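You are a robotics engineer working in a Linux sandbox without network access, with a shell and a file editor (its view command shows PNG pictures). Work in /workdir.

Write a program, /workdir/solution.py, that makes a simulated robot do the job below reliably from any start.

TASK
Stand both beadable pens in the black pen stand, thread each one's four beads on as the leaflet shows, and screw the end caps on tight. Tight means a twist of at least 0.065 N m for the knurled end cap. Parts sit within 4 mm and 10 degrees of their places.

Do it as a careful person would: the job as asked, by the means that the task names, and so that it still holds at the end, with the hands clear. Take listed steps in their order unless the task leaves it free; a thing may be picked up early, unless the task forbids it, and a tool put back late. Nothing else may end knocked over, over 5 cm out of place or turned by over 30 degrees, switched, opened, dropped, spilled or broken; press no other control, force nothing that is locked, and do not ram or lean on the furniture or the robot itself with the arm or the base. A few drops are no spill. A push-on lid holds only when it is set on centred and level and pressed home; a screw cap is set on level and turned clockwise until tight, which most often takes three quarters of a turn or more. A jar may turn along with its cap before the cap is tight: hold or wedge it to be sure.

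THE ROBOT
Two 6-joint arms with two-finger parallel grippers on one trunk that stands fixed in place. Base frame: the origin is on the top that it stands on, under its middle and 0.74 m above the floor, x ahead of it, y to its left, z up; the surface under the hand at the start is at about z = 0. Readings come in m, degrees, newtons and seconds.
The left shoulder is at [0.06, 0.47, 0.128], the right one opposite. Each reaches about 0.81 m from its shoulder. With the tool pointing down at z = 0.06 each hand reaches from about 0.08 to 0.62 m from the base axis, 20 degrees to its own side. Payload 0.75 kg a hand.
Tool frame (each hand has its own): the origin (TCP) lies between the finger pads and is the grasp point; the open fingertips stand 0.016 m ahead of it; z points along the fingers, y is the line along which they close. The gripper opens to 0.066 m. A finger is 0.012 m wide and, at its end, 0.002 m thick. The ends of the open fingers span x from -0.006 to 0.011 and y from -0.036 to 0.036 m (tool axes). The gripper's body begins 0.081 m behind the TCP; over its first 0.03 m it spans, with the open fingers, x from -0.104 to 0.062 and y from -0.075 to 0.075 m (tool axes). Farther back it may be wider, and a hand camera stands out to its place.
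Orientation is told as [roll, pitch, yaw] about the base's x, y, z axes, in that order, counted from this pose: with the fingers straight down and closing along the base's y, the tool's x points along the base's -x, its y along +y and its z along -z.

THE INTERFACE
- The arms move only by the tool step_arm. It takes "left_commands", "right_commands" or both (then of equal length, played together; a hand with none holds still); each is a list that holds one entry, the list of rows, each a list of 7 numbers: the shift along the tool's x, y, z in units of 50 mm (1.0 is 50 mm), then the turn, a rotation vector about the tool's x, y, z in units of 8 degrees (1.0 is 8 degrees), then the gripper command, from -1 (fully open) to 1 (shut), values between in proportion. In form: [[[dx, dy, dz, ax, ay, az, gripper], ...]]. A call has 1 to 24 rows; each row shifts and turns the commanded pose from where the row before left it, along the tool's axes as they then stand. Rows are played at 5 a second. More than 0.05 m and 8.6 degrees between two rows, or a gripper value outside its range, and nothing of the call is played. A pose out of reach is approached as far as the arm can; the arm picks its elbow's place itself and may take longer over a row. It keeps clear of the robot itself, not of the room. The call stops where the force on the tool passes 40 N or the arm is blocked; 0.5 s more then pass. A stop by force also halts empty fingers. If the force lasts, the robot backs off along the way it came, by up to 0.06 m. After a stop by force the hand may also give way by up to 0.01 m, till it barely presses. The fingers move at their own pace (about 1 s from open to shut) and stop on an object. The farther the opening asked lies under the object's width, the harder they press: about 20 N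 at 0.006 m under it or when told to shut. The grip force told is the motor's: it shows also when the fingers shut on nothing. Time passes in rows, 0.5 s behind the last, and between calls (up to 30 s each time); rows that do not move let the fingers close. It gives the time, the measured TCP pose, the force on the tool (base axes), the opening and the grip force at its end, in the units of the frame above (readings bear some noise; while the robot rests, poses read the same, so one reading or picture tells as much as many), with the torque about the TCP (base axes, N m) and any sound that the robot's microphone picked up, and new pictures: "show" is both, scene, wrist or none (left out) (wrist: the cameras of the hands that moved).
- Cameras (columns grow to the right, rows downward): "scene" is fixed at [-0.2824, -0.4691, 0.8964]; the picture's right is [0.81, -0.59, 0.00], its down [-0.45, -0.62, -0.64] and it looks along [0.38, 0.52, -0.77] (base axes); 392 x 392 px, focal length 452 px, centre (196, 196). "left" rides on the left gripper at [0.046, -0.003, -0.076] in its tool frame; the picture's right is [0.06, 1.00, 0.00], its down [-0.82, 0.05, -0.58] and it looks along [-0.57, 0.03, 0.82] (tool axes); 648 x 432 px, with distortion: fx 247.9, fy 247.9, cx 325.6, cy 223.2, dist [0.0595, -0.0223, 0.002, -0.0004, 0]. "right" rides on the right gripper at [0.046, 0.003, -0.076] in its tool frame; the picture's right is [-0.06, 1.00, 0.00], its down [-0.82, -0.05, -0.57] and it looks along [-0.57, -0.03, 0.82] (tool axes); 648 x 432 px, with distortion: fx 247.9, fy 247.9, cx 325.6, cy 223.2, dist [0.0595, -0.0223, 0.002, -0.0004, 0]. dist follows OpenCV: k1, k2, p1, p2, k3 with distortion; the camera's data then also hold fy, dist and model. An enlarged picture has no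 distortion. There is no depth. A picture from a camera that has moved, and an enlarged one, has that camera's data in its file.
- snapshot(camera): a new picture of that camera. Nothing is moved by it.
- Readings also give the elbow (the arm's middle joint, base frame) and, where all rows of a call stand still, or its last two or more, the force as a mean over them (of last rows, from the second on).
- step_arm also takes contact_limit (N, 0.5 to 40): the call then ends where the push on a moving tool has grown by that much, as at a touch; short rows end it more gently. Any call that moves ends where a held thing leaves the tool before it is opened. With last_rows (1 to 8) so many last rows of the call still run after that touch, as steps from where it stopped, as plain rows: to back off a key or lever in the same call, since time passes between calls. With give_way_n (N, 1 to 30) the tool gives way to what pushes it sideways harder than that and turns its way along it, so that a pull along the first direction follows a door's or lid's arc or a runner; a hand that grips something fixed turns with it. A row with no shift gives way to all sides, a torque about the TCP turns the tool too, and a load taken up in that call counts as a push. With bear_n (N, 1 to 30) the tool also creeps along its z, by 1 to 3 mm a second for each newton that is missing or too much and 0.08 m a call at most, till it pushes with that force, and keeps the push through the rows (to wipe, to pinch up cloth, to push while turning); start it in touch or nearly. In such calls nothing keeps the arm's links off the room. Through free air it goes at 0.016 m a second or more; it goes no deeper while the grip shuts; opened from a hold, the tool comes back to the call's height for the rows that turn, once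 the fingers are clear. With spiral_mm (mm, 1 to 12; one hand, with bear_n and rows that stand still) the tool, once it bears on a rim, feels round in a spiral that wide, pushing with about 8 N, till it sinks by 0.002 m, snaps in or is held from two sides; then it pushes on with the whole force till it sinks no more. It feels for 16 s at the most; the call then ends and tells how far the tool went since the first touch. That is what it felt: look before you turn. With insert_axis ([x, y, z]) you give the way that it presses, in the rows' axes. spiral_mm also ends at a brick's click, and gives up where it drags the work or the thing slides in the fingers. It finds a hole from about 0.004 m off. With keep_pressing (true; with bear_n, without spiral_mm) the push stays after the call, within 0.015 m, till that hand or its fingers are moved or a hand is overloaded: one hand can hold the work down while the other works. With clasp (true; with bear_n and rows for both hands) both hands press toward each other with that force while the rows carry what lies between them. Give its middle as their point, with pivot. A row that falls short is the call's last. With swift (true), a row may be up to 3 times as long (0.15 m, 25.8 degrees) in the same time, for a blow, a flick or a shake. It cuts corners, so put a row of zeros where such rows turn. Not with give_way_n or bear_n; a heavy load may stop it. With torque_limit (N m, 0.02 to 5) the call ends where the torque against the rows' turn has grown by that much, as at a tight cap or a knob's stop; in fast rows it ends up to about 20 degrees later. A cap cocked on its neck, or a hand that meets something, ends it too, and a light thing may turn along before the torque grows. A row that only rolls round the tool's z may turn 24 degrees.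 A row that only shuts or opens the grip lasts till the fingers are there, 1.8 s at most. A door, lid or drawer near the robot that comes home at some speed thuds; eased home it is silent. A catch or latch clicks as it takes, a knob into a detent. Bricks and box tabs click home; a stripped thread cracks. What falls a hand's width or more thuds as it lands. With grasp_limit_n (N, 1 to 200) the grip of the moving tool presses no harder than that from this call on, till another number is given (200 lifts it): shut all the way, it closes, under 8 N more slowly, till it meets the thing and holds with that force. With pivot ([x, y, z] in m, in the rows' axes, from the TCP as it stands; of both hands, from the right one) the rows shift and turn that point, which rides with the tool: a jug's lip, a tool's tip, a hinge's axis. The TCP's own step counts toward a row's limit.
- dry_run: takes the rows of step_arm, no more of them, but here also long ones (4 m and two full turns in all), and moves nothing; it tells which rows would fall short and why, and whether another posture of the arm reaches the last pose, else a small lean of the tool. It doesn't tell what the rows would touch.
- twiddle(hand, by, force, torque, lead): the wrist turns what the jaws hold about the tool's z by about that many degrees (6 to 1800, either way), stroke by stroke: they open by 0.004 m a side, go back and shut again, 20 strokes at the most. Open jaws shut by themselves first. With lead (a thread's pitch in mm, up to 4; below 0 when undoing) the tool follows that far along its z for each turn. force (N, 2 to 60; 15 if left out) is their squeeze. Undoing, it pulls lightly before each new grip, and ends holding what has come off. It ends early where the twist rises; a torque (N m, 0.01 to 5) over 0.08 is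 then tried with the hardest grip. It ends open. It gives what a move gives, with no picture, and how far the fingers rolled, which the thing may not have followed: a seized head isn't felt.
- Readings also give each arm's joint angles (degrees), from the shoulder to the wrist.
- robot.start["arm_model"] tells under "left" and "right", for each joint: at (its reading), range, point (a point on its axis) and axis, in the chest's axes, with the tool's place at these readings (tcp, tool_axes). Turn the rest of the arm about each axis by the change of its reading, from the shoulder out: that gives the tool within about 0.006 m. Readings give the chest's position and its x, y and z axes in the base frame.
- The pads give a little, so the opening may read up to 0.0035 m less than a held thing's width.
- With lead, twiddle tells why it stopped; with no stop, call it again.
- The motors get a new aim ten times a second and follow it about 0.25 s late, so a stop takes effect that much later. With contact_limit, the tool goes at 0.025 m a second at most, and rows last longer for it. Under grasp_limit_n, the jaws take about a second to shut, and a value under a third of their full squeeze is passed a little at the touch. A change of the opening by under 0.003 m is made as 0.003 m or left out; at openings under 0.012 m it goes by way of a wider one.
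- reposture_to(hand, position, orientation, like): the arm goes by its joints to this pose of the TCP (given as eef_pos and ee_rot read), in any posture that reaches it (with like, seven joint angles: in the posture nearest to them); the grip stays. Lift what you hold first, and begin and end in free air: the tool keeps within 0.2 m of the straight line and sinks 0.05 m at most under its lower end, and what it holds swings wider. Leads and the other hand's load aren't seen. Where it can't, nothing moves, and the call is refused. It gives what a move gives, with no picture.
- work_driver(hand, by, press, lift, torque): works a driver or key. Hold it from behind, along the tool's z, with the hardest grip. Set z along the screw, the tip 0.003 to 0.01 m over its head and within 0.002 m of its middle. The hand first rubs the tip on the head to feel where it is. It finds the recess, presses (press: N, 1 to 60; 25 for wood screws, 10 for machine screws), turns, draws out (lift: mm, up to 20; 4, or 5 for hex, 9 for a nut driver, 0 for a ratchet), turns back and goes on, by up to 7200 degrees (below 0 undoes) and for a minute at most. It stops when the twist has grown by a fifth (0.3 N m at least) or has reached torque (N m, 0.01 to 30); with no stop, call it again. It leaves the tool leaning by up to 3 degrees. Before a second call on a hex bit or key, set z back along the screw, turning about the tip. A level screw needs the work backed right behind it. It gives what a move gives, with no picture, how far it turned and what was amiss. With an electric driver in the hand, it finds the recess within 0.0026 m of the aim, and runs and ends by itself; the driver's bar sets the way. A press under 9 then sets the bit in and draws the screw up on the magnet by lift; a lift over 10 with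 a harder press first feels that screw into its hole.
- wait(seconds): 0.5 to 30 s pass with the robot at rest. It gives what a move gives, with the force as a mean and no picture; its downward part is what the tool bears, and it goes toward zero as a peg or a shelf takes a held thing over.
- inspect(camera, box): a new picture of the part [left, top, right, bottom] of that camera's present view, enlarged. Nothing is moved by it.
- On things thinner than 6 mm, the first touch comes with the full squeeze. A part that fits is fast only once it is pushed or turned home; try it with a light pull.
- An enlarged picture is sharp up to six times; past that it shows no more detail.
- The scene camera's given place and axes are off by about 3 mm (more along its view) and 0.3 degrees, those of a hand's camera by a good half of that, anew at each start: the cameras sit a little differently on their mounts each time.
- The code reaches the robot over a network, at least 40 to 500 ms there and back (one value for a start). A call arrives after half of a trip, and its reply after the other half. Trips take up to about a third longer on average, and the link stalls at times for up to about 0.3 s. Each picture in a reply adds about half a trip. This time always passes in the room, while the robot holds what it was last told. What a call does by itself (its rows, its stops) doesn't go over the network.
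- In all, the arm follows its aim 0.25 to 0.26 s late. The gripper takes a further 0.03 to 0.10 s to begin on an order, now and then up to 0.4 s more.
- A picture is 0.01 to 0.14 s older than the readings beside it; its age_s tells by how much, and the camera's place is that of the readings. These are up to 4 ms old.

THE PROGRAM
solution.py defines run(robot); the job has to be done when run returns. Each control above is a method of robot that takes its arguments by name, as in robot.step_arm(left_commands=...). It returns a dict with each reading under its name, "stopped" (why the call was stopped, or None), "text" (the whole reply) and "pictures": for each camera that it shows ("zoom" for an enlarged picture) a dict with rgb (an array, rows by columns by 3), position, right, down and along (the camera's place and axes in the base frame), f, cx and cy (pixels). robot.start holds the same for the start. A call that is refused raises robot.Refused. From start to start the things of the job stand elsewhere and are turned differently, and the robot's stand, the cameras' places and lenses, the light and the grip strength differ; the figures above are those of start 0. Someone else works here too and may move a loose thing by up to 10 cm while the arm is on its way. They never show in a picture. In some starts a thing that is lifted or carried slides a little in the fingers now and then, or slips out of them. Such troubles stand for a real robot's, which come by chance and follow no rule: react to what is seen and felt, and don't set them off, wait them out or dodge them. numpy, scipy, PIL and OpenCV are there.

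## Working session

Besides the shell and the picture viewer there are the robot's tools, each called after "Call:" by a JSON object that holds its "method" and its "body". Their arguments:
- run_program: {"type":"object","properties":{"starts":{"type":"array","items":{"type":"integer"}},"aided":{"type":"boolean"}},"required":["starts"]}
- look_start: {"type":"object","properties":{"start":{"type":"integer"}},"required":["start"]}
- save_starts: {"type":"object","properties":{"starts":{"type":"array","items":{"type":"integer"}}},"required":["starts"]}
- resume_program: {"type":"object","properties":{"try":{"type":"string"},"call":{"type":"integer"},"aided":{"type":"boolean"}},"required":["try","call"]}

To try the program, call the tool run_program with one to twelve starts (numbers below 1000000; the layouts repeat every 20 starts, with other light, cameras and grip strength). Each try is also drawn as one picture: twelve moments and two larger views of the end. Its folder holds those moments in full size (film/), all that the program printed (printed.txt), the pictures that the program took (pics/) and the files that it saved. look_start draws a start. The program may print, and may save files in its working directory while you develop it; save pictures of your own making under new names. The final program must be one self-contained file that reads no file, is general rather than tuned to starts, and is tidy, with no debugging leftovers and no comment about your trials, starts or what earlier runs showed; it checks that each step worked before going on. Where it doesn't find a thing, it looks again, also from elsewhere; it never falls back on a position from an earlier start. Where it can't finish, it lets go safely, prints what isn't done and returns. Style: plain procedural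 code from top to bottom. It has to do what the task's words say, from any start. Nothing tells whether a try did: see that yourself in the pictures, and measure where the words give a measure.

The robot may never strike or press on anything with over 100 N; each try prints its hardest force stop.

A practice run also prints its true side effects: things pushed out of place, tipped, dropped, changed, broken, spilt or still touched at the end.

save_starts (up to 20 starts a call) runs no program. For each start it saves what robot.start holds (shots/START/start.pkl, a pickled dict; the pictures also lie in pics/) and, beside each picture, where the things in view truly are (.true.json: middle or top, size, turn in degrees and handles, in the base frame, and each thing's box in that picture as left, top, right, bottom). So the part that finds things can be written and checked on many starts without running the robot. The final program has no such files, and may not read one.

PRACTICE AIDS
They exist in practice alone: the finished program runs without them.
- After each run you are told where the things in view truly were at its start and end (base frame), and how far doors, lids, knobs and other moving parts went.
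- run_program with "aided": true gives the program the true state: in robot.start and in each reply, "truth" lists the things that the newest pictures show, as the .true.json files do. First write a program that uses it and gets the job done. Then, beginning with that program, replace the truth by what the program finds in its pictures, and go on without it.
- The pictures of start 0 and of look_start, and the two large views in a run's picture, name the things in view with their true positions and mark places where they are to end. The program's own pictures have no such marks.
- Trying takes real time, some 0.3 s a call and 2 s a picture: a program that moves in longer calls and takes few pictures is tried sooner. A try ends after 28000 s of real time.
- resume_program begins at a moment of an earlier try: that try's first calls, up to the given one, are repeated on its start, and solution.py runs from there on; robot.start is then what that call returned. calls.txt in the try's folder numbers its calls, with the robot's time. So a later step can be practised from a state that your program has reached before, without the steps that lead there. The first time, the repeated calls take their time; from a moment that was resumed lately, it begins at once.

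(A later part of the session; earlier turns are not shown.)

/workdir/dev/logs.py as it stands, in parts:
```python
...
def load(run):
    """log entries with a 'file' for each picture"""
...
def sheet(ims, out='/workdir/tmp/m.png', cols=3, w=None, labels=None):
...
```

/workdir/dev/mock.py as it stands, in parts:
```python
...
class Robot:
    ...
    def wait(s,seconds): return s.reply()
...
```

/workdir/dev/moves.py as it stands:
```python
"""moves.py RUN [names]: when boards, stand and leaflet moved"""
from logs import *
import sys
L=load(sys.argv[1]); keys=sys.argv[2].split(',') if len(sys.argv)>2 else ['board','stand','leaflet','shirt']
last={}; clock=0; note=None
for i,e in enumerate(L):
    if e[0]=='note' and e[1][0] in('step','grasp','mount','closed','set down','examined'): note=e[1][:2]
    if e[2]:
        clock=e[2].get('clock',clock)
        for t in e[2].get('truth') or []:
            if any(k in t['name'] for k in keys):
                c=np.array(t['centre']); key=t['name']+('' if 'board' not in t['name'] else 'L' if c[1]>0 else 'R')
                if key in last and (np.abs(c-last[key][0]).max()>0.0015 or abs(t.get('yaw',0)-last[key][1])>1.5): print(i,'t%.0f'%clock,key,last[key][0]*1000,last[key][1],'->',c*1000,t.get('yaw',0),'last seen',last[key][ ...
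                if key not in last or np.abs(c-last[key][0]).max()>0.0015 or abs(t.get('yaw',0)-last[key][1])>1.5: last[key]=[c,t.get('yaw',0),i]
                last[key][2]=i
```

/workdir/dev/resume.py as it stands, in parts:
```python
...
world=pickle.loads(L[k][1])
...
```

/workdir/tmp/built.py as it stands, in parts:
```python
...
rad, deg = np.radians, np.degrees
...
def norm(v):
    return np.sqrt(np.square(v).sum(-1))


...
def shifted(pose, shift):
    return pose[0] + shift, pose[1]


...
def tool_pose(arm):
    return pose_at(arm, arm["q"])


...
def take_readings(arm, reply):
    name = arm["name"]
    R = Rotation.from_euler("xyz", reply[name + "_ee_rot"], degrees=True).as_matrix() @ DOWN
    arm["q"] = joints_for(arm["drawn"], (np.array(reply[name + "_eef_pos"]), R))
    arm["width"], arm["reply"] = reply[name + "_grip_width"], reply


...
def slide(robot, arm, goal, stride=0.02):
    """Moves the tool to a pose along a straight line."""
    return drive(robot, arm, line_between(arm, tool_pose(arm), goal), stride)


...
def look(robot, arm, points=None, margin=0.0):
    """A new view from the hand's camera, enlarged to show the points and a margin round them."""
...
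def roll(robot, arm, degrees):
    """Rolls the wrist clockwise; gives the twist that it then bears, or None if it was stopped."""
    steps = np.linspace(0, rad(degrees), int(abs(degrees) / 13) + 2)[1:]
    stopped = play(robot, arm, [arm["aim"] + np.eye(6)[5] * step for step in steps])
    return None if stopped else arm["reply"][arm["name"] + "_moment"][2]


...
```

```bash
cd /workdir/dev; python3 show.py 027_start10 -,spot,trim,lower,twist,examine | cut -c1-170 | sed -n '/step yellow/,$p' | head -70; python3 moves.py 027_start10
```

```text
385 c220 t317 step yellow teal
390 c223 t325 examined yellow (192.1 103.4 13.7) t3/az-160 hole 0.27
391 c223 t325 grasp yellow cost 0.63 right (188.1 100.6 24.0) yaw-145 p10 open 32
398 c229 t341 sight yellow moved (-1.7 1.4 1.6) t3/az-160->t3/az-158 score 105 share 0.85 yellow
405 c232 t345 closed yellow False w16.5 (2.1 -0.0 10.0) lean7 skew-0
408 c234 t347 sight yellow moved (0.2 2.1 0.2) t2/az-168->t2/az67 score 93 share 0.88 yellow
409 c234 t347 load yellow (3.3 -1.6 10.3) lean11 skew0 w16.2
411 c234 t347 mount yellow right yaw60 p11 holds True
412 t352 STOP step_arm stopped in row 20 (right hand): the held thing left the tool; the commanded pose is now the measured one
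414 c235 t352 mount yellow right None holds False
416 c235 t352 LOST yellow (303.7 -88.2 187.7)
420 c238 t355 sight yellow moved (2.5 -1.8 0.1) t0/az56->t2/az-12 score 18 share 0.19 None
428 c245 t366 sight yellow moved (2.3 -0.7 0.0) t0/az56->t0/az87 score -5 share 0.18 white
429 c245 t366 sight yellow moved (0.1 2.8 0.2) t0/az56->t1/az31 score -17 share 0.15 white
430 c245 t366 sight yellow moved (-3.8 1.0 -2.8) t0/az56->t0/az5 score -13 share 0.24 None
443 c254 t388 examined white (126.7 -217.0 15.0) t0/az-90 hole 0.17
450 c258 t392 examined silver (137.7 -275.1 11.1) t0/az-90 hole 0.28
465 t418 STOP step_arm None
466 t418 STOP step_arm None
467 t419 STOP step_arm None
512 c300 t464 examined gold (290.3 75.8 4.7) t0/az-90 hole 0.56
521 c306 t472 examined cap (318.8 89.4 10.4) t0/az-90 hole 0.61
547 t502 STOP step_arm None
548 t503 STOP step_arm None
549 t504 STOP step_arm None
725 c426 t639 examined cap (121.0 -335.3 8.9) t92/az-90 hole 0.20
cpu 164 pictures 311
404 t345 bead boardL [200. 135.  25.] -90.0 -> [201. 137.  25.] -93.0 last seen 402 ('grasp', 'yellow')
406 t347 bead boardL [201. 137.  25.] -93.0 -> [206. 134.  56.] -99.0 last seen 404 ('closed', 'yellow')
412 t352 bead boardR [ 200. -245.   25.] -90.0 -> [352. -28.  76.] 89.0 last seen 407 ('mount', 'yellow')
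412 t352 beaded pens leaflet [ 443. -163.  133.] -90.0 -> [ 465. -186.  133.] -94.0 last seen 407 ('mount', 'yellow')
412 t352 bead boardR [352. -28.  76.] 89.0 -> [ 199. -245.   25.] -90.0 last seen 412 ('mount', 'yellow')
417 t354 bead boardR [ 199. -245.   25.] -90.0 -> [352. -28.  76.] 89.0 last seen 412 ('mount', 'yellow')
417 t354 bead boardR [352. -28.  76.] 89.0 -> [ 199. -245.   25.] -90.0 last seen 417 ('mount', 'yellow')
418 t355 bead boardR [ 199. -245.   25.] -90.0 -> [352. -28.  76.] 89.0 last seen 417 ('mount', 'yellow')
418 t355 bead boardR [352. -28.  76.] 89.0 -> [ 199. -245.   25.] -90.0 last seen 418 ('mount', 'yellow')
419 t355 bead boardR [ 199. -245.   25.] -90.0 -> [352. -28.  76.] 89.0 last seen 418 ('mount', 'yellow')
419 t355 bead boardR [352. -28.  76.] 89.0 -> [ 199. -245.   25.] -90.0 last seen 419 ('mount', 'yellow')
421 t357 bead boardR [ 199. -245.   25.] -90.0 -> [352. -28.  76.] 89.0 last seen 419 ('mount', 'yellow')
421 t357 bead boardR [352. -28.  76.] 89.0 -> [ 199. -245.   25.] -90.0 last seen 421 ('mount', 'yellow')
422 t359 bead boardR [ 199. -245.   25.] -90.0 -> [352. -28.  76.] 89.0 last seen 422 ('mount', 'yellow')
423 t359 bead boardR [352. -28.  76.] 89.0 -> [ 199. -245.   25.] -90.0 last seen 422 ('mount', 'yellow')
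423 t359 bead boardR [ 199. -245.   25.] -90.0 -> [352. -28.  76.] 89.0 last seen 423 ('mount', 'yellow')
424 t363 bead boardR [352. -28.  76.] 89.0 -> [ 199. -245.   25.] -90.0 last seen 424 ('mount', 'yellow')
425 t363 bead boardR [ 199. -245.   25.] -90.0 -> [352. -28.  76.] 89.0 last seen 424 ('mount', 'yellow')
425 t363 bead boardR [352. -28.  76.] 89.0 -> [ 199. -245.   25.] -90.0 last seen 425 ('mount', 'yellow')
426 t366 bead boardR [ 199. -245.   25.] -90.0 -> [352. -28.  76.] 89.0 last seen 425 ('mount', 'yellow')
426 t366 bead boardR [352. -28.  76.] 89.0 -> [ 199. -245.   25.] -90.0 last seen 426 ('mount', 'yellow')
427 t366 bead boardR [ 199. -245.   25.] -90.0 -> [352. -28.  76.] 89.0 last seen 426 ('mount', 'yellow')
427 t366 bead boardR [352. -28.  76.] 89.0 -> [ 199. -245.   25.] -90.0 last seen 427 ('mount', 'yellow')
432 t374 bead boardR [ 199. -245.   25.] -90.0 -> [352. -28.  76.] 89.0 last seen 431 ('mount', 'yellow')
432 t374 bead boardR [352. -28.  76.] 89.0 -> [ 199. -245.   25.] -90.0 last seen 432 ('mount', 'yellow')
433 t375 bead boardR [ 199. -245.   25.] -90.0 -> [352. -28.  76.] 89.0 last seen 432 ('mount', 'yellow')
433 t375 bead boardR [352. -28.  76.] 89.0 -> [ 199. -245.   25.] -90.0 last seen 433 ('mount', 'yellow')
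434 t375 bead boardR [ 199. -245.   25.] -90.0 -> [352. -28.  76.] 89.0 last seen 433 ('mount', 'yellow')
434 t375 bead boardR [352. -28.  76.] 89.0 -> [ 199. -245.   25.] -90.0 last seen 434 ('mount', 'yellow')
436 t380 bead boardR [ 199. -245.   25.] -90.0 -> [352. -28.  76.] 89.0 last seen 434 ('mount', 'yellow')
436 t380 bead boardR [352. -28.  76.] 89.0 -> [ 199. -245.   25.] -90.0 last seen 436 ('mount', 'yellow')
437 t380 bead boardR [ 199. -245.   25.] -90.0 -> [352. -28.  76.] 89.0 last seen 436 ('mount', 'yellow')
437 t380 bead boardR [352. -28.  76.] 89.0 -> [ 199. -245.   25.] -90.0 last seen 437 ('mount', 'yellow')
440 t388 bead boardR [ 199. -245.   25.] -90.0 -> [352. -28.  76.] 89.0 last seen 440 ('mount', 'yellow')
441 t388 bead boardR [352. -28.  76.] 89.0 -> [ 199. -245.   25.] -90.0 last seen 440 ('mount', 'yellow')
441 t388 bead boardR [ 199. -245.   25.] -90.0 -> [352. -28.  76.] 89.0 last seen 441 ('mount', 'yellow')
444 t389 bead boardR [352. -28.  76.] 89.0 -> [ 199. -245.   25.] -90.0 last seen 441 ('examined', 'white')
444 t389 bead boardR [ 199. -245.   25.] -90.0 -> [352. -28.  76.] 89.0 last seen 444 ('examined', 'white')
445 t389 bead boardR [352. -28.  76.] 89.0 -> [ 199. -245.   25.] -90.0 last seen 444 ('examined', 'white')
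445 t389 bead boardR [ 199. -245.   25.] -90.0 -> [352. -28.  76.] 89.0 last seen 445 ('examined', 'white')
447 t392 bead boardR [352. -28.  76.] 89.0 -> [ 199. -245.   25.] -90.0 last seen 445 ('examined', 'white')
447 t392 bead boardR [ 199. -245.   25.] -90.0 -> [352. -28.  76.] 89.0 last seen 447 ('examined', 'white')
448 t392 bead boardR [352. -28.  76.] 89.0 -> [ 199. -245.   25.] -90.0 last seen 447 ('examined', 'white')
448 t392 bead boardR [ 199. -245.   25.] -90.0 -> [352. -28.  76.] 89.0 last seen 448 ('examined', 'white')
451 t398 bead boardR [352. -28.  76.] 89.0 -> [ 199. -245.   25.] -90.0 last seen 448 ('examined', 'silver')
451 t398 bead boardR [ 199. -245.   25.] -90.0 -> [352. -28.  76.] 89.0 last seen 451 ('examined', 'silver')
452 t398 bead boardR [352. -28.  76.] 89.0 -> [ 199. -245.   25.] -90.0 last seen 451 ('examined', 'silver')
452 t398 bead boardR [ 199. -245.   25.] -90.0 -> [352. -28.  76.] 89.0 last seen 452 ('examined', 'silver')
454 t403 bead boardR [352. -28.  76.] 89.0 -> [ 199. -245.   25.] -90.0 last seen 452 ('examined', 'silver')
454 t403 bead boardR [ 199. -245.   25.] -90.0 -> [352. -28.  76.] 89.0 last seen 454 ('examined', 'silver')
455 t403 bead boardR [352. -28.  76.] 89.0 -> [ 199. -245.   25.] -90.0 last seen 454 ('examined', 'silver')
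455 t403 bead boardR [ 199. -245.   25.] -90.0 -> [352. -28.  76.] 89.0 last seen 455 ('examined', 'silver')
457 t408 bead boardR [352. -28.  76.] 89.0 -> [ 199. -245.   25.] -90.0 last seen 455 ('examined', 'silver')
457 t408 bead boardR [ 199. -245.   25.] -90.0 -> [352. -28.  76.] 89.0 last seen 457 ('examined', 'silver')
458 t408 bead boardR [352. -28.  76.] 89.0 -> [ 199. -245.   25.] -90.0 last seen 457 ('examined', 'silver')
458 t408 bead boardR [ 199. -245.   25.] -90.0 -> [352. -28.  76.] 89.0 last seen 458 ('examined', 'silver')
460 t411 bead boardR [352. -28.  76.] 89.0 -> [ 199. -245.   25.] -90.0 last seen 458 ('examined', 'silver')
460 t411 bead boardR [ 199. -245.   25.] -90.0 -> [352. -28.  76.] 89.0 last seen 460 ('examined', 'silver')
461 t411 bead boardR [352. -28.  76.] 89.0 -> [ 199. -245.   25.] -90.0 last seen 460 ('examined', 'silver')
461 t411 bead boardR [ 199. -245.   25.] -90.0 -> [352. -28.  76.] 89.0 last seen 461 ('examined', 'silver')
463 t413 bead boardR [352. -28.  76.] 89.0 -> [ 199. -245.   25.] -90.0 last seen 461 ('examined', 'silver')
463 t413 bead boardR [ 199. -245.   25.] -90.0 -> [352. -28.  76.] 89.0 last seen 463 ('examined', 'silver')
464 t416 bead boardR [352. -28.  76.] 89.0 -> [ 199. -245.   25.] -90.0 last seen 463 ('examined', 'silver')
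464 t416 bead boardR [ 199. -245.   25.] -90.0 -> [352. -28.  76.] 89.0 last seen 464 ('examined', 'silver')
465 t418 bead boardR [352. -28.  76.] 89.0 -> [ 199. -245.   25.] -90.0 last seen 464 ('examined', 'silver')
465 t418 bead boardR [ 199. -245.   25.] -90.0 -> [352. -28.  76.] 89.0 last seen 465 ('examined', 'silver')
466 t418 bead boardR [352. -28.  76.] 89.0 -> [ 199. -245.   25.] -90.0 last seen 465 ('examined', 'silver')
466 t418 bead boardR [ 199. -245.   25.] -90.0 -> [352. -28.  76.] 89.0 last seen 466 ('examined', 'silver')
467 t419 bead boardR [352. -28.  76.] 89.0 -> [ 199. -245.   25.] -90.0 last seen 466 ('examined', 'silver')
467 t419 bead boardR [ 199. -245.   25.] -90.0 -> [352. -28.  76.] 89.0 last seen 467 ('examined', 'silver')
468 t422 bead boardR [352. -28.  76.] 89.0 -> [ 199. -245.   25.] -90.0 last seen 468 ('examined', 'silver')
469 t422 bead boardR [ 199. -245.   25.] -90.0 -> [352. -28.  76.] 89.0 last seen 468 ('examined', 'silver')
469 t422 bead boardR [352. -28.  76.] 89.0 -> [ 199. -245.   25.] -90.0 last seen 469 ('examined', 'silver')
470 t422 bead boardR [ 199. -245.   25.] -90.0 -> [352. -28.  76.] 89.0 last seen 469 ('examined', 'silver')
470 t422 bead boardR [352. -28.  76.] 89.0 -> [ 199. -245.   25.] -90.0 last seen 470 ('examined', 'silver')
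472 t422 bead boardR [ 199. -245.   25.] -90.0 -> [352. -28.  76.] 89.0 last seen 470 ('examined', 'silver')
472 t422 bead boardR [352. -28.  76.] 89.0 -> [ 199. -245.   25.] -90.0 last seen 472 ('examined', 'silver')
474 t422 bead boardR [ 199. -245.   25.] -90.0 -> [352. -28.  76.] 89.0 last seen 472 ('examined', 'silver')
474 t422 bead boardR [352. -28.  76.] 89.0 -> [ 199. -245.   25.] -90.0 last seen 474 ('examined', 'silver')
476 t422 bead boardR [ 199. -245.   25.] -90.0 -> [352. -28.  76.] 89.0 last seen 474 ('examined', 'silver')
476 t422 bead boardR [352. -28.  76.] 89.0 -> [ 199. -245.   25.] -90.0 last seen 476 ('examined', 'silver')
478 t422 bead boardR [ 199. -245.   25.] -90.0 -> [352. -28.  76.] 89.0 last seen 476 ('examined', 'silver')
478 t422 bead boardR [352. -28.  76.] 89.0 -> [ 199. -245.   25.] -90.0 last seen 478 ('examined', 'silver')
480 t422 bead boardR [ 199. -245.   25.] -90.0 -> [352. -28.  76.] 89.0 last seen 478 ('examined', 'silver')
480 t422 bead boardR [352. -28.  76.] 89.0 -> [ 199. -245.   25.] -90.0 last seen 480 ('examined', 'silver')
482 t422 bead boardR [ 199. -245.   25.] -90.0 -> [352. -28.  76.] 89.0 last seen 480 ('examined', 'silver')
482 t422 bead boardR [352. -28.  76.] 89.0 -> [ 199. -245.   25.] -90.0 last seen 482 ('examined', 'silver')
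484 t422 bead boardR [ 199. -245.   25.] -90.0 -> [352. -28.  76.] 89.0 last seen 482 ('examined', 'silver')
484 t422 bead boardR [352. -28.  76.] 89.0 -> [ 199. -245.   25.] -90.0 last seen 484 ('examined', 'silver')
486 t422 bead boardR [ 199. -245.   25.] -90.0 -> [352. -28.  76.] 89.0 last seen 484 ('examined', 'silver')
486 t422 bead boardR [352. -28.  76.] 89.0 -> [ 199. -245.   25.] -90.0 last seen 486 ('examined', 'silver')
488 t422 bead boardR [ 199. -245.   25.] -90.0 -> [352. -28.  76.] 89.0 last seen 486 ('examined', 'silver')
488 t422 bead boardR [352. -28.  76.] 89.0 -> [ 199. -245.   25.] -90.0 last seen 488 ('examined', 'silver')
490 t422 bead boardR [ 199. -245.   25.] -90.0 -> [352. -28.  76.] 89.0 last seen 488 ('examined', 'silver')
490 t422 bead boardR [352. -28.  76.] 89.0 -> [ 199. -245.   25.] -90.0 last seen 490 ('examined', 'silver')
492 t435 bead boardR [ 199. -245.   25.] -90.0 -> [352. -28.  76.] 89.0 last seen 490 ('examined', 'silver')
492 t435 bead boardR [352. -28.  76.] 89.0 -> [ 199. -245.   25.] -90.0 last seen 492 ('examined', 'silver')
493 t440 bead boardR [ 199. -245.   25.] -90.0 -> [352. -28.  76.] 89.0 last seen 492 ('examined', 'silver')
493 t440 bead boardR [352. -28.  76.] 89.0 -> [ 199. -245.   25.] -90.0 last seen 493 ('examined', 'silver')
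494 t443 bead boardR [ 199. -245.   25.] -90.0 -> [352. -28.  76.] 89.0 last seen 493 ('examined', 'silver')
494 t443 bead boardR [352. -28.  76.] 89.0 -> [ 199. -245.   25.] -90.0 last seen 494 ('examined', 'silver')
495 t445 bead boardR [ 199. -245.   25.] -90.0 -> [352. -28.  76.] 89.0 last seen 494 ('examined', 'silver')
495 t445 bead boardR [352. -28.  76.] 89.0 -> [ 199. -245.   25.] -90.0 last seen 495 ('examined', 'silver')
496 t445 bead boardR [ 199. -245.   25.] -90.0 -> [352. -28.  76.] 89.0 last seen 495 ('examined', 'silver')
496 t445 bead boardR [352. -28.  76.] 89.0 -> [ 199. -245.   25.] -90.0 last seen 496 ('examined', 'silver')
498 t448 bead boardR [ 199. -245.   25.] -90.0 -> [352. -28.  76.] 89.0 last seen 496 ('examined', 'silver')
498 t448 bead boardR [352. -28.  76.] 89.0 -> [ 199. -245.   25.] -90.0 last seen 498 ('examined', 'silver')
499 t448 bead boardR [ 199. -245.   25.] -90.0 -> [352. -28.  76.] 89.0 last seen 498 ('examined', 'silver')
499 t448 bead boardR [352. -28.  76.] 89.0 -> [ 199. -245.   25.] -90.0 last seen 499 ('examined', 'silver')
501 t454 bead boardR [ 199. -245.   25.] -90.0 -> [352. -28.  76.] 89.0 last seen 499 ('examined', 'silver')
501 t454 bead boardR [352. -28.  76.] 89.0 -> [ 199. -245.   25.] -90.0 last seen 501 ('examined', 'silver')
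502 t455 bead boardR [ 199. -245.   25.] -90.0 -> [352. -28.  76.] 89.0 last seen 501 ('examined', 'silver')
502 t455 bead boardR [352. -28.  76.] 89.0 -> [ 199. -245.   25.] -90.0 last seen 502 ('examined', 'silver')
503 t455 bead boardR [ 199. -245.   25.] -90.0 -> [352. -28.  76.] 89.0 last seen 502 ('examined', 'silver')
503 t455 bead boardR [352. -28.  76.] 89.0 -> [ 199. -245.   25.] -90.0 last seen 503 ('examined', 'silver')
505 t457 bead boardR [ 199. -245.   25.] -90.0 -> [352. -28.  76.] 89.0 last seen 503 ('examined', 'silver')
505 t457 bead boardR [352. -28.  76.] 89.0 -> [ 199. -245.   25.] -90.0 last seen 505 ('examined', 'silver')
506 t459 bead boardR [ 199. -245.   25.] -90.0 -> [352. -28.  76.] 89.0 last seen 505 ('examined', 'silver')
506 t459 bead boardR [352. -28.  76.] 89.0 -> [ 199. -245.   25.] -90.0 last seen 506 ('examined', 'silver')
507 t460 bead boardR [ 199. -245.   25.] -90.0 -> [352. -28.  76.] 89.0 last seen 506 ('examined', 'silver')
507 t460 bead boardR [352. -28.  76.] 89.0 -> [ 199. -245.   25.] -90.0 last seen 507 ('examined', 'silver')
508 t463 bead boardR [ 199. -245.   25.] -90.0 -> [352. -28.  76.] 89.0 last seen 507 ('examined', 'silver')
508 t463 bead boardR [352. -28.  76.] 89.0 -> [ 199. -245.   25.] -90.0 last seen 508 ('examined', 'silver')
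509 t464 bead boardR [ 199. -245.   25.] -90.0 -> [352. -28.  76.] 89.0 last seen 508 ('examined', 'silver')
< truncated lines 152-386 >
...R [352. -28.  76.] 89.0 -> [ 199. -245.   25.] -90.0 last seen 722 ('examined', 'cap')
723 t639 bead boardR [ 199. -245.   25.] -90.0 -> [352. -28.  76.] 89.0 last seen 723 ('examined', 'cap')
726 t644 bead boardR [352. -28.  76.] 89.0 -> [ 199. -245.   25.] -90.0 last seen 723 ('examined', 'cap')
726 t644 bead boardR [ 199. -245.   25.] -90.0 -> [352. -28.  76.] 89.0 last seen 726 ('examined', 'cap')
727 t644 bead boardR [352. -28.  76.] 89.0 -> [ 199. -245.   25.] -90.0 last seen 726 ('examined', 'cap')
727 t644 bead boardR [ 199. -245.   25.] -90.0 -> [352. -28.  76.] 89.0 last seen 727 ('examined', 'cap')
728 t644 bead boardR [352. -28.  76.] 89.0 -> [ 199. -245.   25.] -90.0 last seen 727 ('examined', 'cap')
728 t644 bead boardR [ 199. -245.   25.] -90.0 -> [352. -28.  76.] 89.0 last seen 728 ('examined', 'cap')
730 t644 bead boardR [352. -28.  76.] 89.0 -> [ 199. -245.   25.] -90.0 last seen 728 ('examined', 'cap')
730 t644 bead boardR [ 199. -245.   25.] -90.0 -> [352. -28.  76.] 89.0 last seen 730 ('examined', 'cap')
732 t644 bead boardR [352. -28.  76.] 89.0 -> [ 199. -245.   25.] -90.0 last seen 730 ('examined', 'cap')
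732 t644 bead boardR [ 199. -245.   25.] -90.0 -> [352. -28.  76.] 89.0 last seen 732 ('examined', 'cap')
734 t651 bead boardR [352. -28.  76.] 89.0 -> [ 199. -245.   25.] -90.0 last seen 732 ('examined', 'cap')
735 t654 bead boardR [ 199. -245.   25.] -90.0 -> [352. -28.  76.] 89.0 last seen 735 ('examined', 'cap')
736 t654 bead boardR [352. -28.  76.] 89.0 -> [ 199. -245.   25.] -90.0 last seen 735 ('examined', 'cap')
736 t654 bead boardR [ 199. -245.   25.] -90.0 -> [352. -28.  76.] 89.0 last seen 736 ('examined', 'cap')
737 t654 bead boardR [352. -28.  76.] 89.0 -> [ 199. -245.   25.] -90.0 last seen 736 ('examined', 'cap')
737 t654 bead boardR [ 199. -245.   25.] -90.0 -> [352. -28.  76.] 89.0 last seen 737 ('examined', 'cap')
739 t659 bead boardR [352. -28.  76.] 89.0 -> [ 199. -245.   25.] -90.0 last seen 737 ('examined', 'cap')
740 t662 bead boardR [ 199. -245.   25.] -90.0 -> [352. -28.  76.] 89.0 last seen 740 ('examined', 'cap')
741 t662 bead boardR [352. -28.  76.] 89.0 -> [ 199. -245.   25.] -90.0 last seen 740 ('examined', 'cap')
741 t662 bead boardR [ 199. -245.   25.] -90.0 -> [352. -28.  76.] 89.0 last seen 741 ('examined', 'cap')
742 t662 bead boardR [352. -28.  76.] 89.0 -> [ 199. -245.   25.] -90.0 last seen 741 ('examined', 'cap')
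742 t662 bead boardR [ 199. -245.   25.] -90.0 -> [352. -28.  76.] 89.0 last seen 742 ('examined', 'cap')
744 t662 bead boardR [352. -28.  76.] 89.0 -> [ 199. -245.   25.] -90.0 last seen 742 ('examined', 'cap')
744 t662 bead boardR [ 199. -245.   25.] -90.0 -> [352. -28.  76.] 89.0 last seen 744 ('examined', 'cap')
746 t666 bead boardR [352. -28.  76.] 89.0 -> [ 199. -245.   25.] -90.0 last seen 744 ('examined', 'cap')
747 t672 bead boardR [ 199. -245.   25.] -90.0 -> [352. -28.  76.] 89.0 last seen 746 ('examined', 'cap')
747 t672 bead boardR [352. -28.  76.] 89.0 -> [ 199. -245.   25.] -90.0 last seen 747 ('examined', 'cap')
748 t672 bead boardR [ 199. -245.   25.] -90.0 -> [352. -28.  76.] 89.0 last seen 747 ('examined', 'cap')
748 t672 bead boardR [352. -28.  76.] 89.0 -> [ 199. -245.   25.] -90.0 last seen 748 ('examined', 'cap')
750 t680 bead boardR [ 199. -245.   25.] -90.0 -> [352. -28.  76.] 89.0 last seen 750 ('examined', 'cap')
751 t680 bead boardR [352. -28.  76.] 89.0 -> [ 199. -245.   25.] -90.0 last seen 750 ('examined', 'cap')
751 t680 bead boardR [ 199. -245.   25.] -90.0 -> [352. -28.  76.] 89.0 last seen 751 ('examined', 'cap')
752 t680 bead boardR [352. -28.  76.] 89.0 -> [ 199. -245.   25.] -90.0 last seen 751 ('examined', 'cap')
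752 t680 bead boardR [ 199. -245.   25.] -90.0 -> [352. -28.  76.] 89.0 last seen 752 ('examined', 'cap')
754 t680 bead boardR [352. -28.  76.] 89.0 -> [ 199. -245.   25.] -90.0 last seen 752 ('examined', 'cap')
754 t680 bead boardR [ 199. -245.   25.] -90.0 -> [352. -28.  76.] 89.0 last seen 754 ('examined', 'cap')
756 t680 bead boardR [352. -28.  76.] 89.0 -> [ 199. -245.   25.] -90.0 last seen 754 ('examined', 'cap')
756 t680 bead boardR [ 199. -245.   25.] -90.0 -> [352. -28.  76.] 89.0 last seen 756 ('examined', 'cap')
758 t686 bead boardR [352. -28.  76.] 89.0 -> [ 199. -245.   25.] -90.0 last seen 756 ('examined', 'cap')
759 t689 bead boardR [ 199. -245.   25.] -90.0 -> [352. -28.  76.] 89.0 last seen 758 ('examined', 'cap')
759 t689 bead boardR [352. -28.  76.] 89.0 -> [ 199. -245.   25.] -90.0 last seen 759 ('examined', 'cap')
760 t689 bead boardR [ 199. -245.   25.] -90.0 -> [352. -28.  76.] 89.0 last seen 759 ('examined', 'cap')
760 t689 bead boardR [352. -28.  76.] 89.0 -> [ 199. -245.   25.] -90.0 last seen 760 ('examined', 'cap')
787 t713 bead boardR [ 199. -245.   25.] -90.0 -> [352. -28.  76.] 89.0 last seen 786 ('examined', 'cap')
787 t713 bead boardR [352. -28.  76.] 89.0 -> [ 199. -245.   25.] -90.0 last seen 787 ('examined', 'cap')
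788 t713 bead boardR [ 199. -245.   25.] -90.0 -> [352. -28.  76.] 89.0 last seen 787 ('examined', 'cap')
788 t713 bead boardR [352. -28.  76.] 89.0 -> [ 199. -245.   25.] -90.0 last seen 788 ('examined', 'cap')
789 t716 bead boardR [ 199. -245.   25.] -90.0 -> [352. -28.  76.] 89.0 last seen 789 ('examined', 'cap')
790 t716 bead boardR [352. -28.  76.] 89.0 -> [ 199. -245.   25.] -90.0 last seen 789 ('examined', 'cap')
790 t716 bead boardR [ 199. -245.   25.] -90.0 -> [352. -28.  76.] 89.0 last seen 790 ('examined', 'cap')
791 t716 bead boardR [352. -28.  76.] 89.0 -> [ 199. -245.   25.] -90.0 last seen 790 ('examined', 'cap')
791 t716 bead boardR [ 199. -245.   25.] -90.0 -> [352. -28.  76.] 89.0 last seen 791 ('examined', 'cap')
793 t716 bead boardR [352. -28.  76.] 89.0 -> [ 199. -245.   25.] -90.0 last seen 791 ('examined', 'cap')
793 t716 bead boardR [ 199. -245.   25.] -90.0 -> [352. -28.  76.] 89.0 last seen 793 ('examined', 'cap')
795 t716 bead boardR [352. -28.  76.] 89.0 -> [ 199. -245.   25.] -90.0 last seen 793 ('examined', 'cap')
795 t716 bead boardR [ 199. -245.   25.] -90.0 -> [352. -28.  76.] 89.0 last seen 795 ('examined', 'cap')
797 t716 bead boardR [352. -28.  76.] 89.0 -> [ 199. -245.   25.] -90.0 last seen 795 ('examined', 'cap')
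797 t716 bead boardR [ 199. -245.   25.] -90.0 -> [352. -28.  76.] 89.0 last seen 797 ('examined', 'cap')
799 t723 bead boardR [352. -28.  76.] 89.0 -> [ 199. -245.   25.] -90.0 last seen 797 ('examined', 'cap')
801 t726 bead boardR [ 199. -245.   25.] -90.0 -> [352. -28.  76.] 89.0 last seen 801 ('examined', 'cap')
802 t726 bead boardR [352. -28.  76.] 89.0 -> [ 199. -245.   25.] -90.0 last seen 801 ('examined', 'cap')
802 t726 bead boardR [ 199. -245.   25.] -90.0 -> [352. -28.  76.] 89.0 last seen 802 ('examined', 'cap')
803 t726 bead boardR [352. -28.  76.] 89.0 -> [ 199. -245.   25.] -90.0 last seen 802 ('examined', 'cap')
803 t726 bead boardR [ 199. -245.   25.] -90.0 -> [352. -28.  76.] 89.0 last seen 803 ('examined', 'cap')
805 t726 bead boardR [352. -28.  76.] 89.0 -> [ 199. -245.   25.] -90.0 last seen 803 ('examined', 'cap')
805 t726 bead boardR [ 199. -245.   25.] -90.0 -> [352. -28.  76.] 89.0 last seen 805 ('examined', 'cap')
807 t732 bead boardR [352. -28.  76.] 89.0 -> [ 199. -245.   25.] -90.0 last seen 805 ('examined', 'cap')
846 t756 bead boardR [ 199. -245.   25.] -90.0 -> [352. -28.  76.] 89.0 last seen 845 ('examined', 'cap')
846 t756 bead boardR [352. -28.  76.] 89.0 -> [ 199. -245.   25.] -90.0 last seen 846 ('examined', 'cap')
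847 t759 bead boardR [ 199. -245.   25.] -90.0 -> [352. -28.  76.] 89.0 last seen 846 ('examined', 'cap')
847 t759 bead boardR [352. -28.  76.] 89.0 -> [ 199. -245.   25.] -90.0 last seen 847 ('examined', 'cap')
848 t759 bead boardR [ 199. -245.   25.] -90.0 -> [352. -28.  76.] 89.0 last seen 847 ('examined', 'cap')
848 t759 bead boardR [352. -28.  76.] 89.0 -> [ 199. -245.   25.] -90.0 last seen 848 ('examined', 'cap')
849 t759 bead boardR [ 199. -245.   25.] -90.0 -> [352. -28.  76.] 89.0 last seen 848 ('examined', 'cap')
849 t759 bead boardR [352. -28.  76.] 89.0 -> [ 199. -245.   25.] -90.0 last seen 849 ('examined', 'cap')
851 t759 bead boardR [ 199. -245.   25.] -90.0 -> [352. -28.  76.] 89.0 last seen 849 ('examined', 'cap')
851 t759 bead boardR [352. -28.  76.] 89.0 -> [ 199. -245.   25.] -90.0 last seen 851 ('examined', 'cap')
853 t759 bead boardR [ 199. -245.   25.] -90.0 -> [352. -28.  76.] 89.0 last seen 851 ('examined', 'cap')
853 t759 bead boardR [352. -28.  76.] 89.0 -> [ 199. -245.   25.] -90.0 last seen 853 ('examined', 'cap')
855 t767 bead boardR [ 199. -245.   25.] -90.0 -> [352. -28.  76.] 89.0 last seen 855 ('examined', 'cap')
856 t769 bead boardR [352. -28.  76.] 89.0 -> [ 199. -245.   25.] -90.0 last seen 855 ('examined', 'cap')
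857 t773 bead boardR [ 199. -245.   25.] -90.0 -> [352. -28.  76.] 89.0 last seen 857 ('examined', 'cap')
858 t773 bead boardR [352. -28.  76.] 89.0 -> [ 199. -245.   25.] -90.0 last seen 857 ('examined', 'cap')
859 t773 bead boardR [ 199. -245.   25.] -90.0 -> [352. -28.  76.] 89.0 last seen 859 ('examined', 'cap')
861 t773 bead boardR [352. -28.  76.] 89.0 -> [ 199. -245.   25.] -90.0 last seen 859 ('examined', 'cap')
861 t773 bead boardR [ 199. -245.   25.] -90.0 -> [352. -28.  76.] 89.0 last seen 861 ('examined', 'cap')
863 t779 bead boardR [352. -28.  76.] 89.0 -> [ 199. -245.   25.] -90.0 last seen 861 ('examined', 'cap')
864 t782 bead boardR [ 199. -245.   25.] -90.0 -> [352. -28.  76.] 89.0 last seen 864 ('examined', 'cap')
865 t782 bead boardR [352. -28.  76.] 89.0 -> [ 199. -245.   25.] -90.0 last seen 864 ('examined', 'cap')
865 t782 bead boardR [ 199. -245.   25.] -90.0 -> [352. -28.  76.] 89.0 last seen 865 ('examined', 'cap')
866 t782 bead boardR [352. -28.  76.] 89.0 -> [ 199. -245.   25.] -90.0 last seen 865 ('examined', 'cap')
866 t782 bead boardR [ 199. -245.   25.] -90.0 -> [352. -28.  76.] 89.0 last seen 866 ('examined', 'cap')
868 t782 bead boardR [352. -28.  76.] 89.0 -> [ 199. -245.   25.] -90.0 last seen 866 ('examined', 'cap')
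868 t782 bead boardR [ 199. -245.   25.] -90.0 -> [352. -28.  76.] 89.0 last seen 868 ('examined', 'cap')
870 t787 bead boardR [352. -28.  76.] 89.0 -> [ 199. -245.   25.] -90.0 last seen 868 ('examined', 'cap')
871 t790 bead boardR [ 199. -245.   25.] -90.0 -> [352. -28.  76.] 89.0 last seen 870 ('examined', 'cap')
871 t790 bead boardR [352. -28.  76.] 89.0 -> [ 199. -245.   25.] -90.0 last seen 871 ('examined', 'cap')
872 t790 bead boardR [ 199. -245.   25.] -90.0 -> [352. -28.  76.] 89.0 last seen 871 ('examined', 'cap')
872 t790 bead boardR [352. -28.  76.] 89.0 -> [ 199. -245.   25.] -90.0 last seen 872 ('examined', 'cap')
897 t808 bead boardR [ 199. -245.   25.] -90.0 -> [352. -28.  76.] 89.0 last seen 897 ('examined', 'cap')
898 t808 bead boardR [352. -28.  76.] 89.0 -> [ 199. -245.   25.] -90.0 last seen 897 ('examined', 'cap')
898 t808 bead boardR [ 199. -245.   25.] -90.0 -> [352. -28.  76.] 89.0 last seen 898 ('examined', 'cap')
899 t808 bead boardR [352. -28.  76.] 89.0 -> [ 199. -245.   25.] -90.0 last seen 898 ('examined', 'cap')
899 t808 bead boardR [ 199. -245.   25.] -90.0 -> [352. -28.  76.] 89.0 last seen 899 ('examined', 'cap')
901 t813 bead boardR [352. -28.  76.] 89.0 -> [ 199. -245.   25.] -90.0 last seen 899 ('examined', 'cap')
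919 t827 bead boardR [ 199. -245.   25.] -90.0 -> [352. -28.  76.] 89.0 last seen 919 ('examined', 'cap')
920 t827 bead boardR [352. -28.  76.] 89.0 -> [ 199. -245.   25.] -90.0 last seen 919 ('examined', 'cap')
920 t827 bead boardR [ 199. -245.   25.] -90.0 -> [352. -28.  76.] 89.0 last seen 920 ('examined', 'cap')
921 t827 bead boardR [352. -28.  76.] 89.0 -> [ 199. -245.   25.] -90.0 last seen 920 ('examined', 'cap')
921 t827 bead boardR [ 199. -245.   25.] -90.0 -> [352. -28.  76.] 89.0 last seen 921 ('examined', 'cap')
923 t834 bead boardR [352. -28.  76.] 89.0 -> [ 199. -245.   25.] -90.0 last seen 921 ('examined', 'cap')
923 t834 bead boardR [ 199. -245.   25.] -90.0 -> [352. -28.  76.] 89.0 last seen 923 ('examined', 'cap')
924 t834 bead boardR [352. -28.  76.] 89.0 -> [ 199. -245.   25.] -90.0 last seen 923 ('examined', 'cap')
924 t834 bead boardR [ 199. -245.   25.] -90.0 -> [352. -28.  76.] 89.0 last seen 924 ('examined', 'cap')
925 t834 bead boardR [352. -28.  76.] 89.0 -> [ 199. -245.   25.] -90.0 last seen 924 ('examined', 'cap')
925 t834 bead boardR [ 199. -245.   25.] -90.0 -> [352. -28.  76.] 89.0 last seen 925 ('examined', 'cap')
927 t840 bead boardR [352. -28.  76.] 89.0 -> [ 199. -245.   25.] -90.0 last seen 925 ('examined', 'cap')
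940 t852 bead boardR [ 199. -245.   25.] -90.0 -> [352. -28.  76.] 89.0 last seen 940 ('examined', 'cap')
941 t852 bead boardR [352. -28.  76.] 89.0 -> [ 199. -245.   25.] -90.0 last seen 940 ('examined', 'cap')
941 t852 bead boardR [ 199. -245.   25.] -90.0 -> [352. -28.  76.] 89.0 last seen 941 ('examined', 'cap')
942 t852 bead boardR [352. -28.  76.] 89.0 -> [ 199. -245.   25.] -90.0 last seen 941 ('examined', 'cap')
942 t852 bead boardR [ 199. -245.   25.] -90.0 -> [352. -28.  76.] 89.0 last seen 942 ('examined', 'cap')
944 t852 bead boardR [352. -28.  76.] 89.0 -> [ 199. -245.   25.] -90.0 last seen 942 ('examined', 'cap')
944 t852 bead boardR [ 199. -245.   25.] -90.0 -> [352. -28.  76.] 89.0 last seen 944 ('examined', 'cap')
946 t852 bead boardR [352. -28.  76.] 89.0 -> [ 199. -245.   25.] -90.0 last seen 944 ('examined', 'cap')
946 t852 bead boardR [ 199. -245.   25.] -90.0 -> [352. -28.  76.] 89.0 last seen 946 ('examined', 'cap')
948 t852 bead boardR [352. -28.  76.] 89.0 -> [ 199. -245.   25.] -90.0 last seen 946 ('examined', 'cap')
948 t852 bead boardR [ 199. -245.   25.] -90.0 -> [352. -28.  76.] 89.0 last seen 948 ('examined', 'cap')
950 t852 bead boardR [352. -28.  76.] 89.0 -> [ 199. -245.   25.] -90.0 last seen 948 ('examined', 'cap')
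950 t852 bead boardR [ 199. -245.   25.] -90.0 -> [352. -28.  76.] 89.0 last seen 950 ('examined', 'cap')
952 t852 bead boardR [352. -28.  76.] 89.0 -> [ 199. -245.   25.] -90.0 last seen 950 ('examined', 'cap')
952 t852 bead boardR [ 199. -245.   25.] -90.0 -> [352. -28.  76.] 89.0 last seen 952 ('examined', 'cap')
954 t852 bead boardR [352. -28.  76.] 89.0 -> [ 199. -245.   25.] -90.0 last seen 952 ('examined', 'cap')
954 t852 bead boardR [ 199. -245.   25.] -90.0 -> [352. -28.  76.] 89.0 last seen 954 ('examined', 'cap')
956 t852 bead boardR [352. -28.  76.] 89.0 -> [ 199. -245.   25.] -90.0 last seen 954 ('examined', 'cap')
956 t852 bead boardR [ 199. -245.   25.] -90.0 -> [352. -28.  76.] 89.0 last seen 956 ('examined', 'cap')
958 t852 bead boardR [352. -28.  76.] 89.0 -> [ 199. -245.   25.] -90.0 last seen 956 ('examined', 'cap')
958 t852 bead boardR [ 199. -245.   25.] -90.0 -> [352. -28.  76.] 89.0 last seen 958 ('examined', 'cap')
960 t866 bead boardR [352. -28.  76.] 89.0 -> [ 199. -245.   25.] -90.0 last seen 958 ('examined', 'cap')
```

```bash
cd /workdir/dev; cat > pics.py <<'E'
"""pics.py RUN first last [cols w]: sheet of the pictures in a log range"""
from logs import *
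import sys
L=load(sys.argv[1]); ims=[];lab=[]
idx=range(int(sys.argv[2]),int(sys.argv[3])+1) if ',' not in sys.argv[2] else [int(v) for v in sys.argv[2].split(',') if v]
for i in idx:
    e=L[i]
    if e[2]:
        for c in e[2].get('pictures',{}).values():
            if c.get('file'): ims.append(cv2.imread(c['file'])[...,::-1]); lab.append(i)
cols=int(sys.argv[4]) if len(sys.argv)>4 else 3
sheet(ims[:cols*4],cols=cols,w=1290//cols,labels=lab); print(lab)
E
python3 pics.py 027_start10 385 419; python3 - <<'E'
from logs import *
L=load('027_start10')
for i in range(392,413):
    e=L[i]
    if e[2] and 'right_eef_pos' in e[2]: print(i,e[0],e[2]['clock'],np.array(e[2]['right_eef_pos'])*1000,e[2]['right_ee_rot'],e[2]['right_force'],e[2]['right_grip_width'],[ (t['name'][:8],t['centre'],t.get('tilt')) for t in e[2].get('truth',[]) if 'yellow' in t['name'] or ('board' in t['name'] and t['centre'][1]>-.1)])
E
```

```text
[388, 397, 407, 419]
392 step_arm 330.6 [ 257.5 -468.5  306.2] [1.3, 0.2, 0.6] [0.7, -0.5, 0.6] 0.0297 [('yellow f', [0.193, 0.103, 0.013], 3)]
393 step_arm 332.0 [ 257.2 -468.8  306.2] [1.3, 0.4, 0.5] [0.7, 1.2, 0.5] 0.0327 [('yellow f', [0.193, 0.103, 0.013], 3)]
394 step_arm 337.9 [275.8  22.7 172.8] [-3.5, 6.7, -176.4] [-1.3, -3.7, -1.3] 0.0327 [('yellow f', [0.193, 0.103, 0.013], 3), ('bead boa', [0.2, 0.135, 0.025], 0)]
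395 step_arm 339.7 [182.8  96.8 120.8] [-1.2, 9.4, -144.9] [0.0, 1.3, 0.6] 0.0327 [('yellow f', [0.193, 0.103, 0.013], 3), ('bead boa', [0.2, 0.135, 0.025], 0)]
396 step_arm 340.8 [185.6  93.4  58.6] [-0.8, 8.9, -145.5] [0.7, 0.5, 0.6] 0.0327 [('yellow f', [0.193, 0.103, 0.013], 3), ('bead boa', [0.2, 0.135, 0.025], 0)]
399 step_arm 342.2 [186.1  96.7  37.9] [-0.9, 8.8, -145.7] [-0.6, 0.3, 1.0] 0.0327 [('yellow f', [0.193, 0.103, 0.013], 3), ('bead boa', [0.2, 0.135, 0.025], 0)]
402 step_arm 343.3 [187.6  98.6  27.5] [-0.6, 9.2, -145.5] [0.5, -1.5, 0.3] 0.0327 [('yellow f', [0.193, 0.103, 0.013], 3), ('bead boa', [0.2, 0.135, 0.025], 0)]
404 step_arm 345.1 [188.9  99.3  26.2] [-0.5, 9.3, -145.4] [0.4, -0.1, 3.0] 0.0165 [('yellow f', [0.193, 0.105, 0.013], 3), ('bead boa', [0.201, 0.137, 0.025], 0)]
406 step_arm 346.6 [188.2  97.4  60.3] [0.1, 8.5, -145.1] [0.6, 0.1, -4.0] 0.0162 [('yellow f', [0.192, 0.103, 0.048], 2), ('bead boa', [0.206, 0.134, 0.056], 5)]
412 step_arm 352.5 [304.2 -91.6 188.5] [1.7, 11.1, 60.5] [0.2, 0.3, 0.5] 0.0 [('yellow f', [0.368, 0.004, 0.073], 41), ('bead boa', [0.352, -0.028, 0.076], 38)]
```

View /workdir/tmp/m.png

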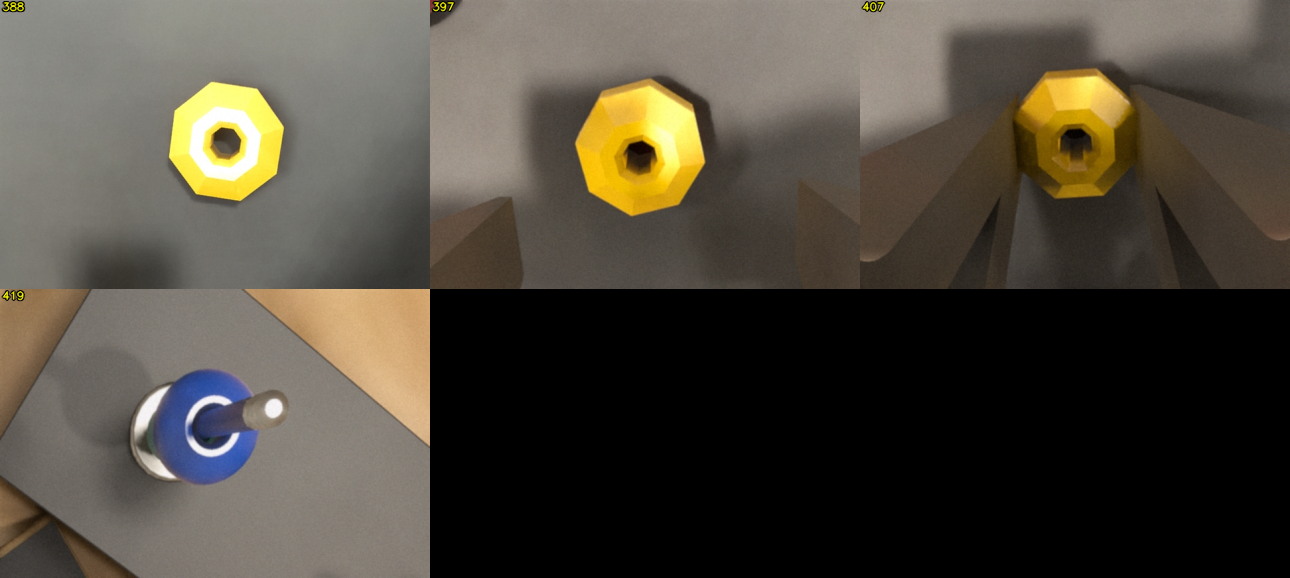

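```bash
cd /workdir/dev; python3 - <<'E'
from logs import *
import glob,json
PINS=np.array([(-60,-52),(-60,0),(-60,52),(-10,-26),(-10,26)])
seen={}
for d in sorted(glob.glob('../runs/02[0-7]_start*')):
    s=int(d.split('start')[1])%20
    try: L=load(d)
    except Exception as e: continue
    first={}
    for e in L[:400]:
        if e[0]=='note' and e[1][0]=='grasp': break
        if e[2]:
            for t in e[2].get('truth') or []:
                if 'bead' in t['name'] or 'cap' in t['name']:
                    first.setdefault((t['name'],t['centre'][1]>-.02),t)
    if len(first)>len(seen.get(s,{})): seen[s]=first
for s,f in sorted(seen.items()):
    B=[np.array(t['centre'][:2])*1000 for k,t in f.items() if 'board' in k[0]]
    out=[]
    for k,t in f.items():
        if 'board' in k[0] or 'pen' in k[0]: continue
        c=np.array(t['centre'])*1000; d=min(np.linalg.norm(b+PINS-c[:2],axis=1).min() for b in B)
        if d<12.5: out.append('%s %.1f z%.0f t%s'%(k[0].split()[0],d,c[2],t.get('tilt')))
    print(s,len(f),out)
E
cat > exp_pin.py <<'E'
def _say(tag, arm):
    r = arm['reply']; n = arm['name']; p, R = tool_pose(arm)
    T = [(t['name'][:6], np.round(np.array(t['centre']) * 1000), t.get('yaw'), t.get('tilt')) for t in r.get('truth') or [] if 'yellow' in t['name'] or ('board' in t['name'] and t['centre'][1] > -0.1)]
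    print(tag, np.round(p * 1000, 1), 'roll %.0f' % deg(arm['q'][5]), r[n + '_force'], r[n + '_moment'], 'w %.1f' % (arm['width'] * 1000), (r['stopped'] or '')[:50], *T)

def resumed(robot, world, last):
    arm = world['arms'][1]
    look(robot, arm)
    take_readings(arm, robot.wait(seconds=0.5)); _say('shut', arm)
    for k in range(6):
        for a in (20, -20, -20, 20):
            roll(robot, arm, a); _say('roll %d' % a, arm)
        slide(robot, arm, shifted(tool_pose(arm), Z * 0.0025)); _say('lift', arm)
E
python3 resume.py 027_start10 405 exp_pin.py
```

```text
0 15 []
1 15 []
2 15 ['purple 0.0 z14 t0']
3 15 ['purple 10.4 z14 t0', 'knurled 8.5 z13 t0']
4 15 []
5 15 []
6 15 []
7 15 ['knurled 9.4 z13 t0']
8 15 ['green 1.0 z14 t0']
9 15 []
10 15 ['yellow 6.7 z13 t3']
11 15 ['purple 10.8 z14 t0', 'red 12.0 z14 t0', 'knurled 0.0 z13 t0']
12 15 []
13 15 []
15 15 []
16 15 []
17 15 ['silver 9.2 z10 t0']
18 15 ['yellow 10.4 z13 t0']
19 15 []
resume try 027_start10 call 232 ('step', 'yellow', 'teal') 345.1
```

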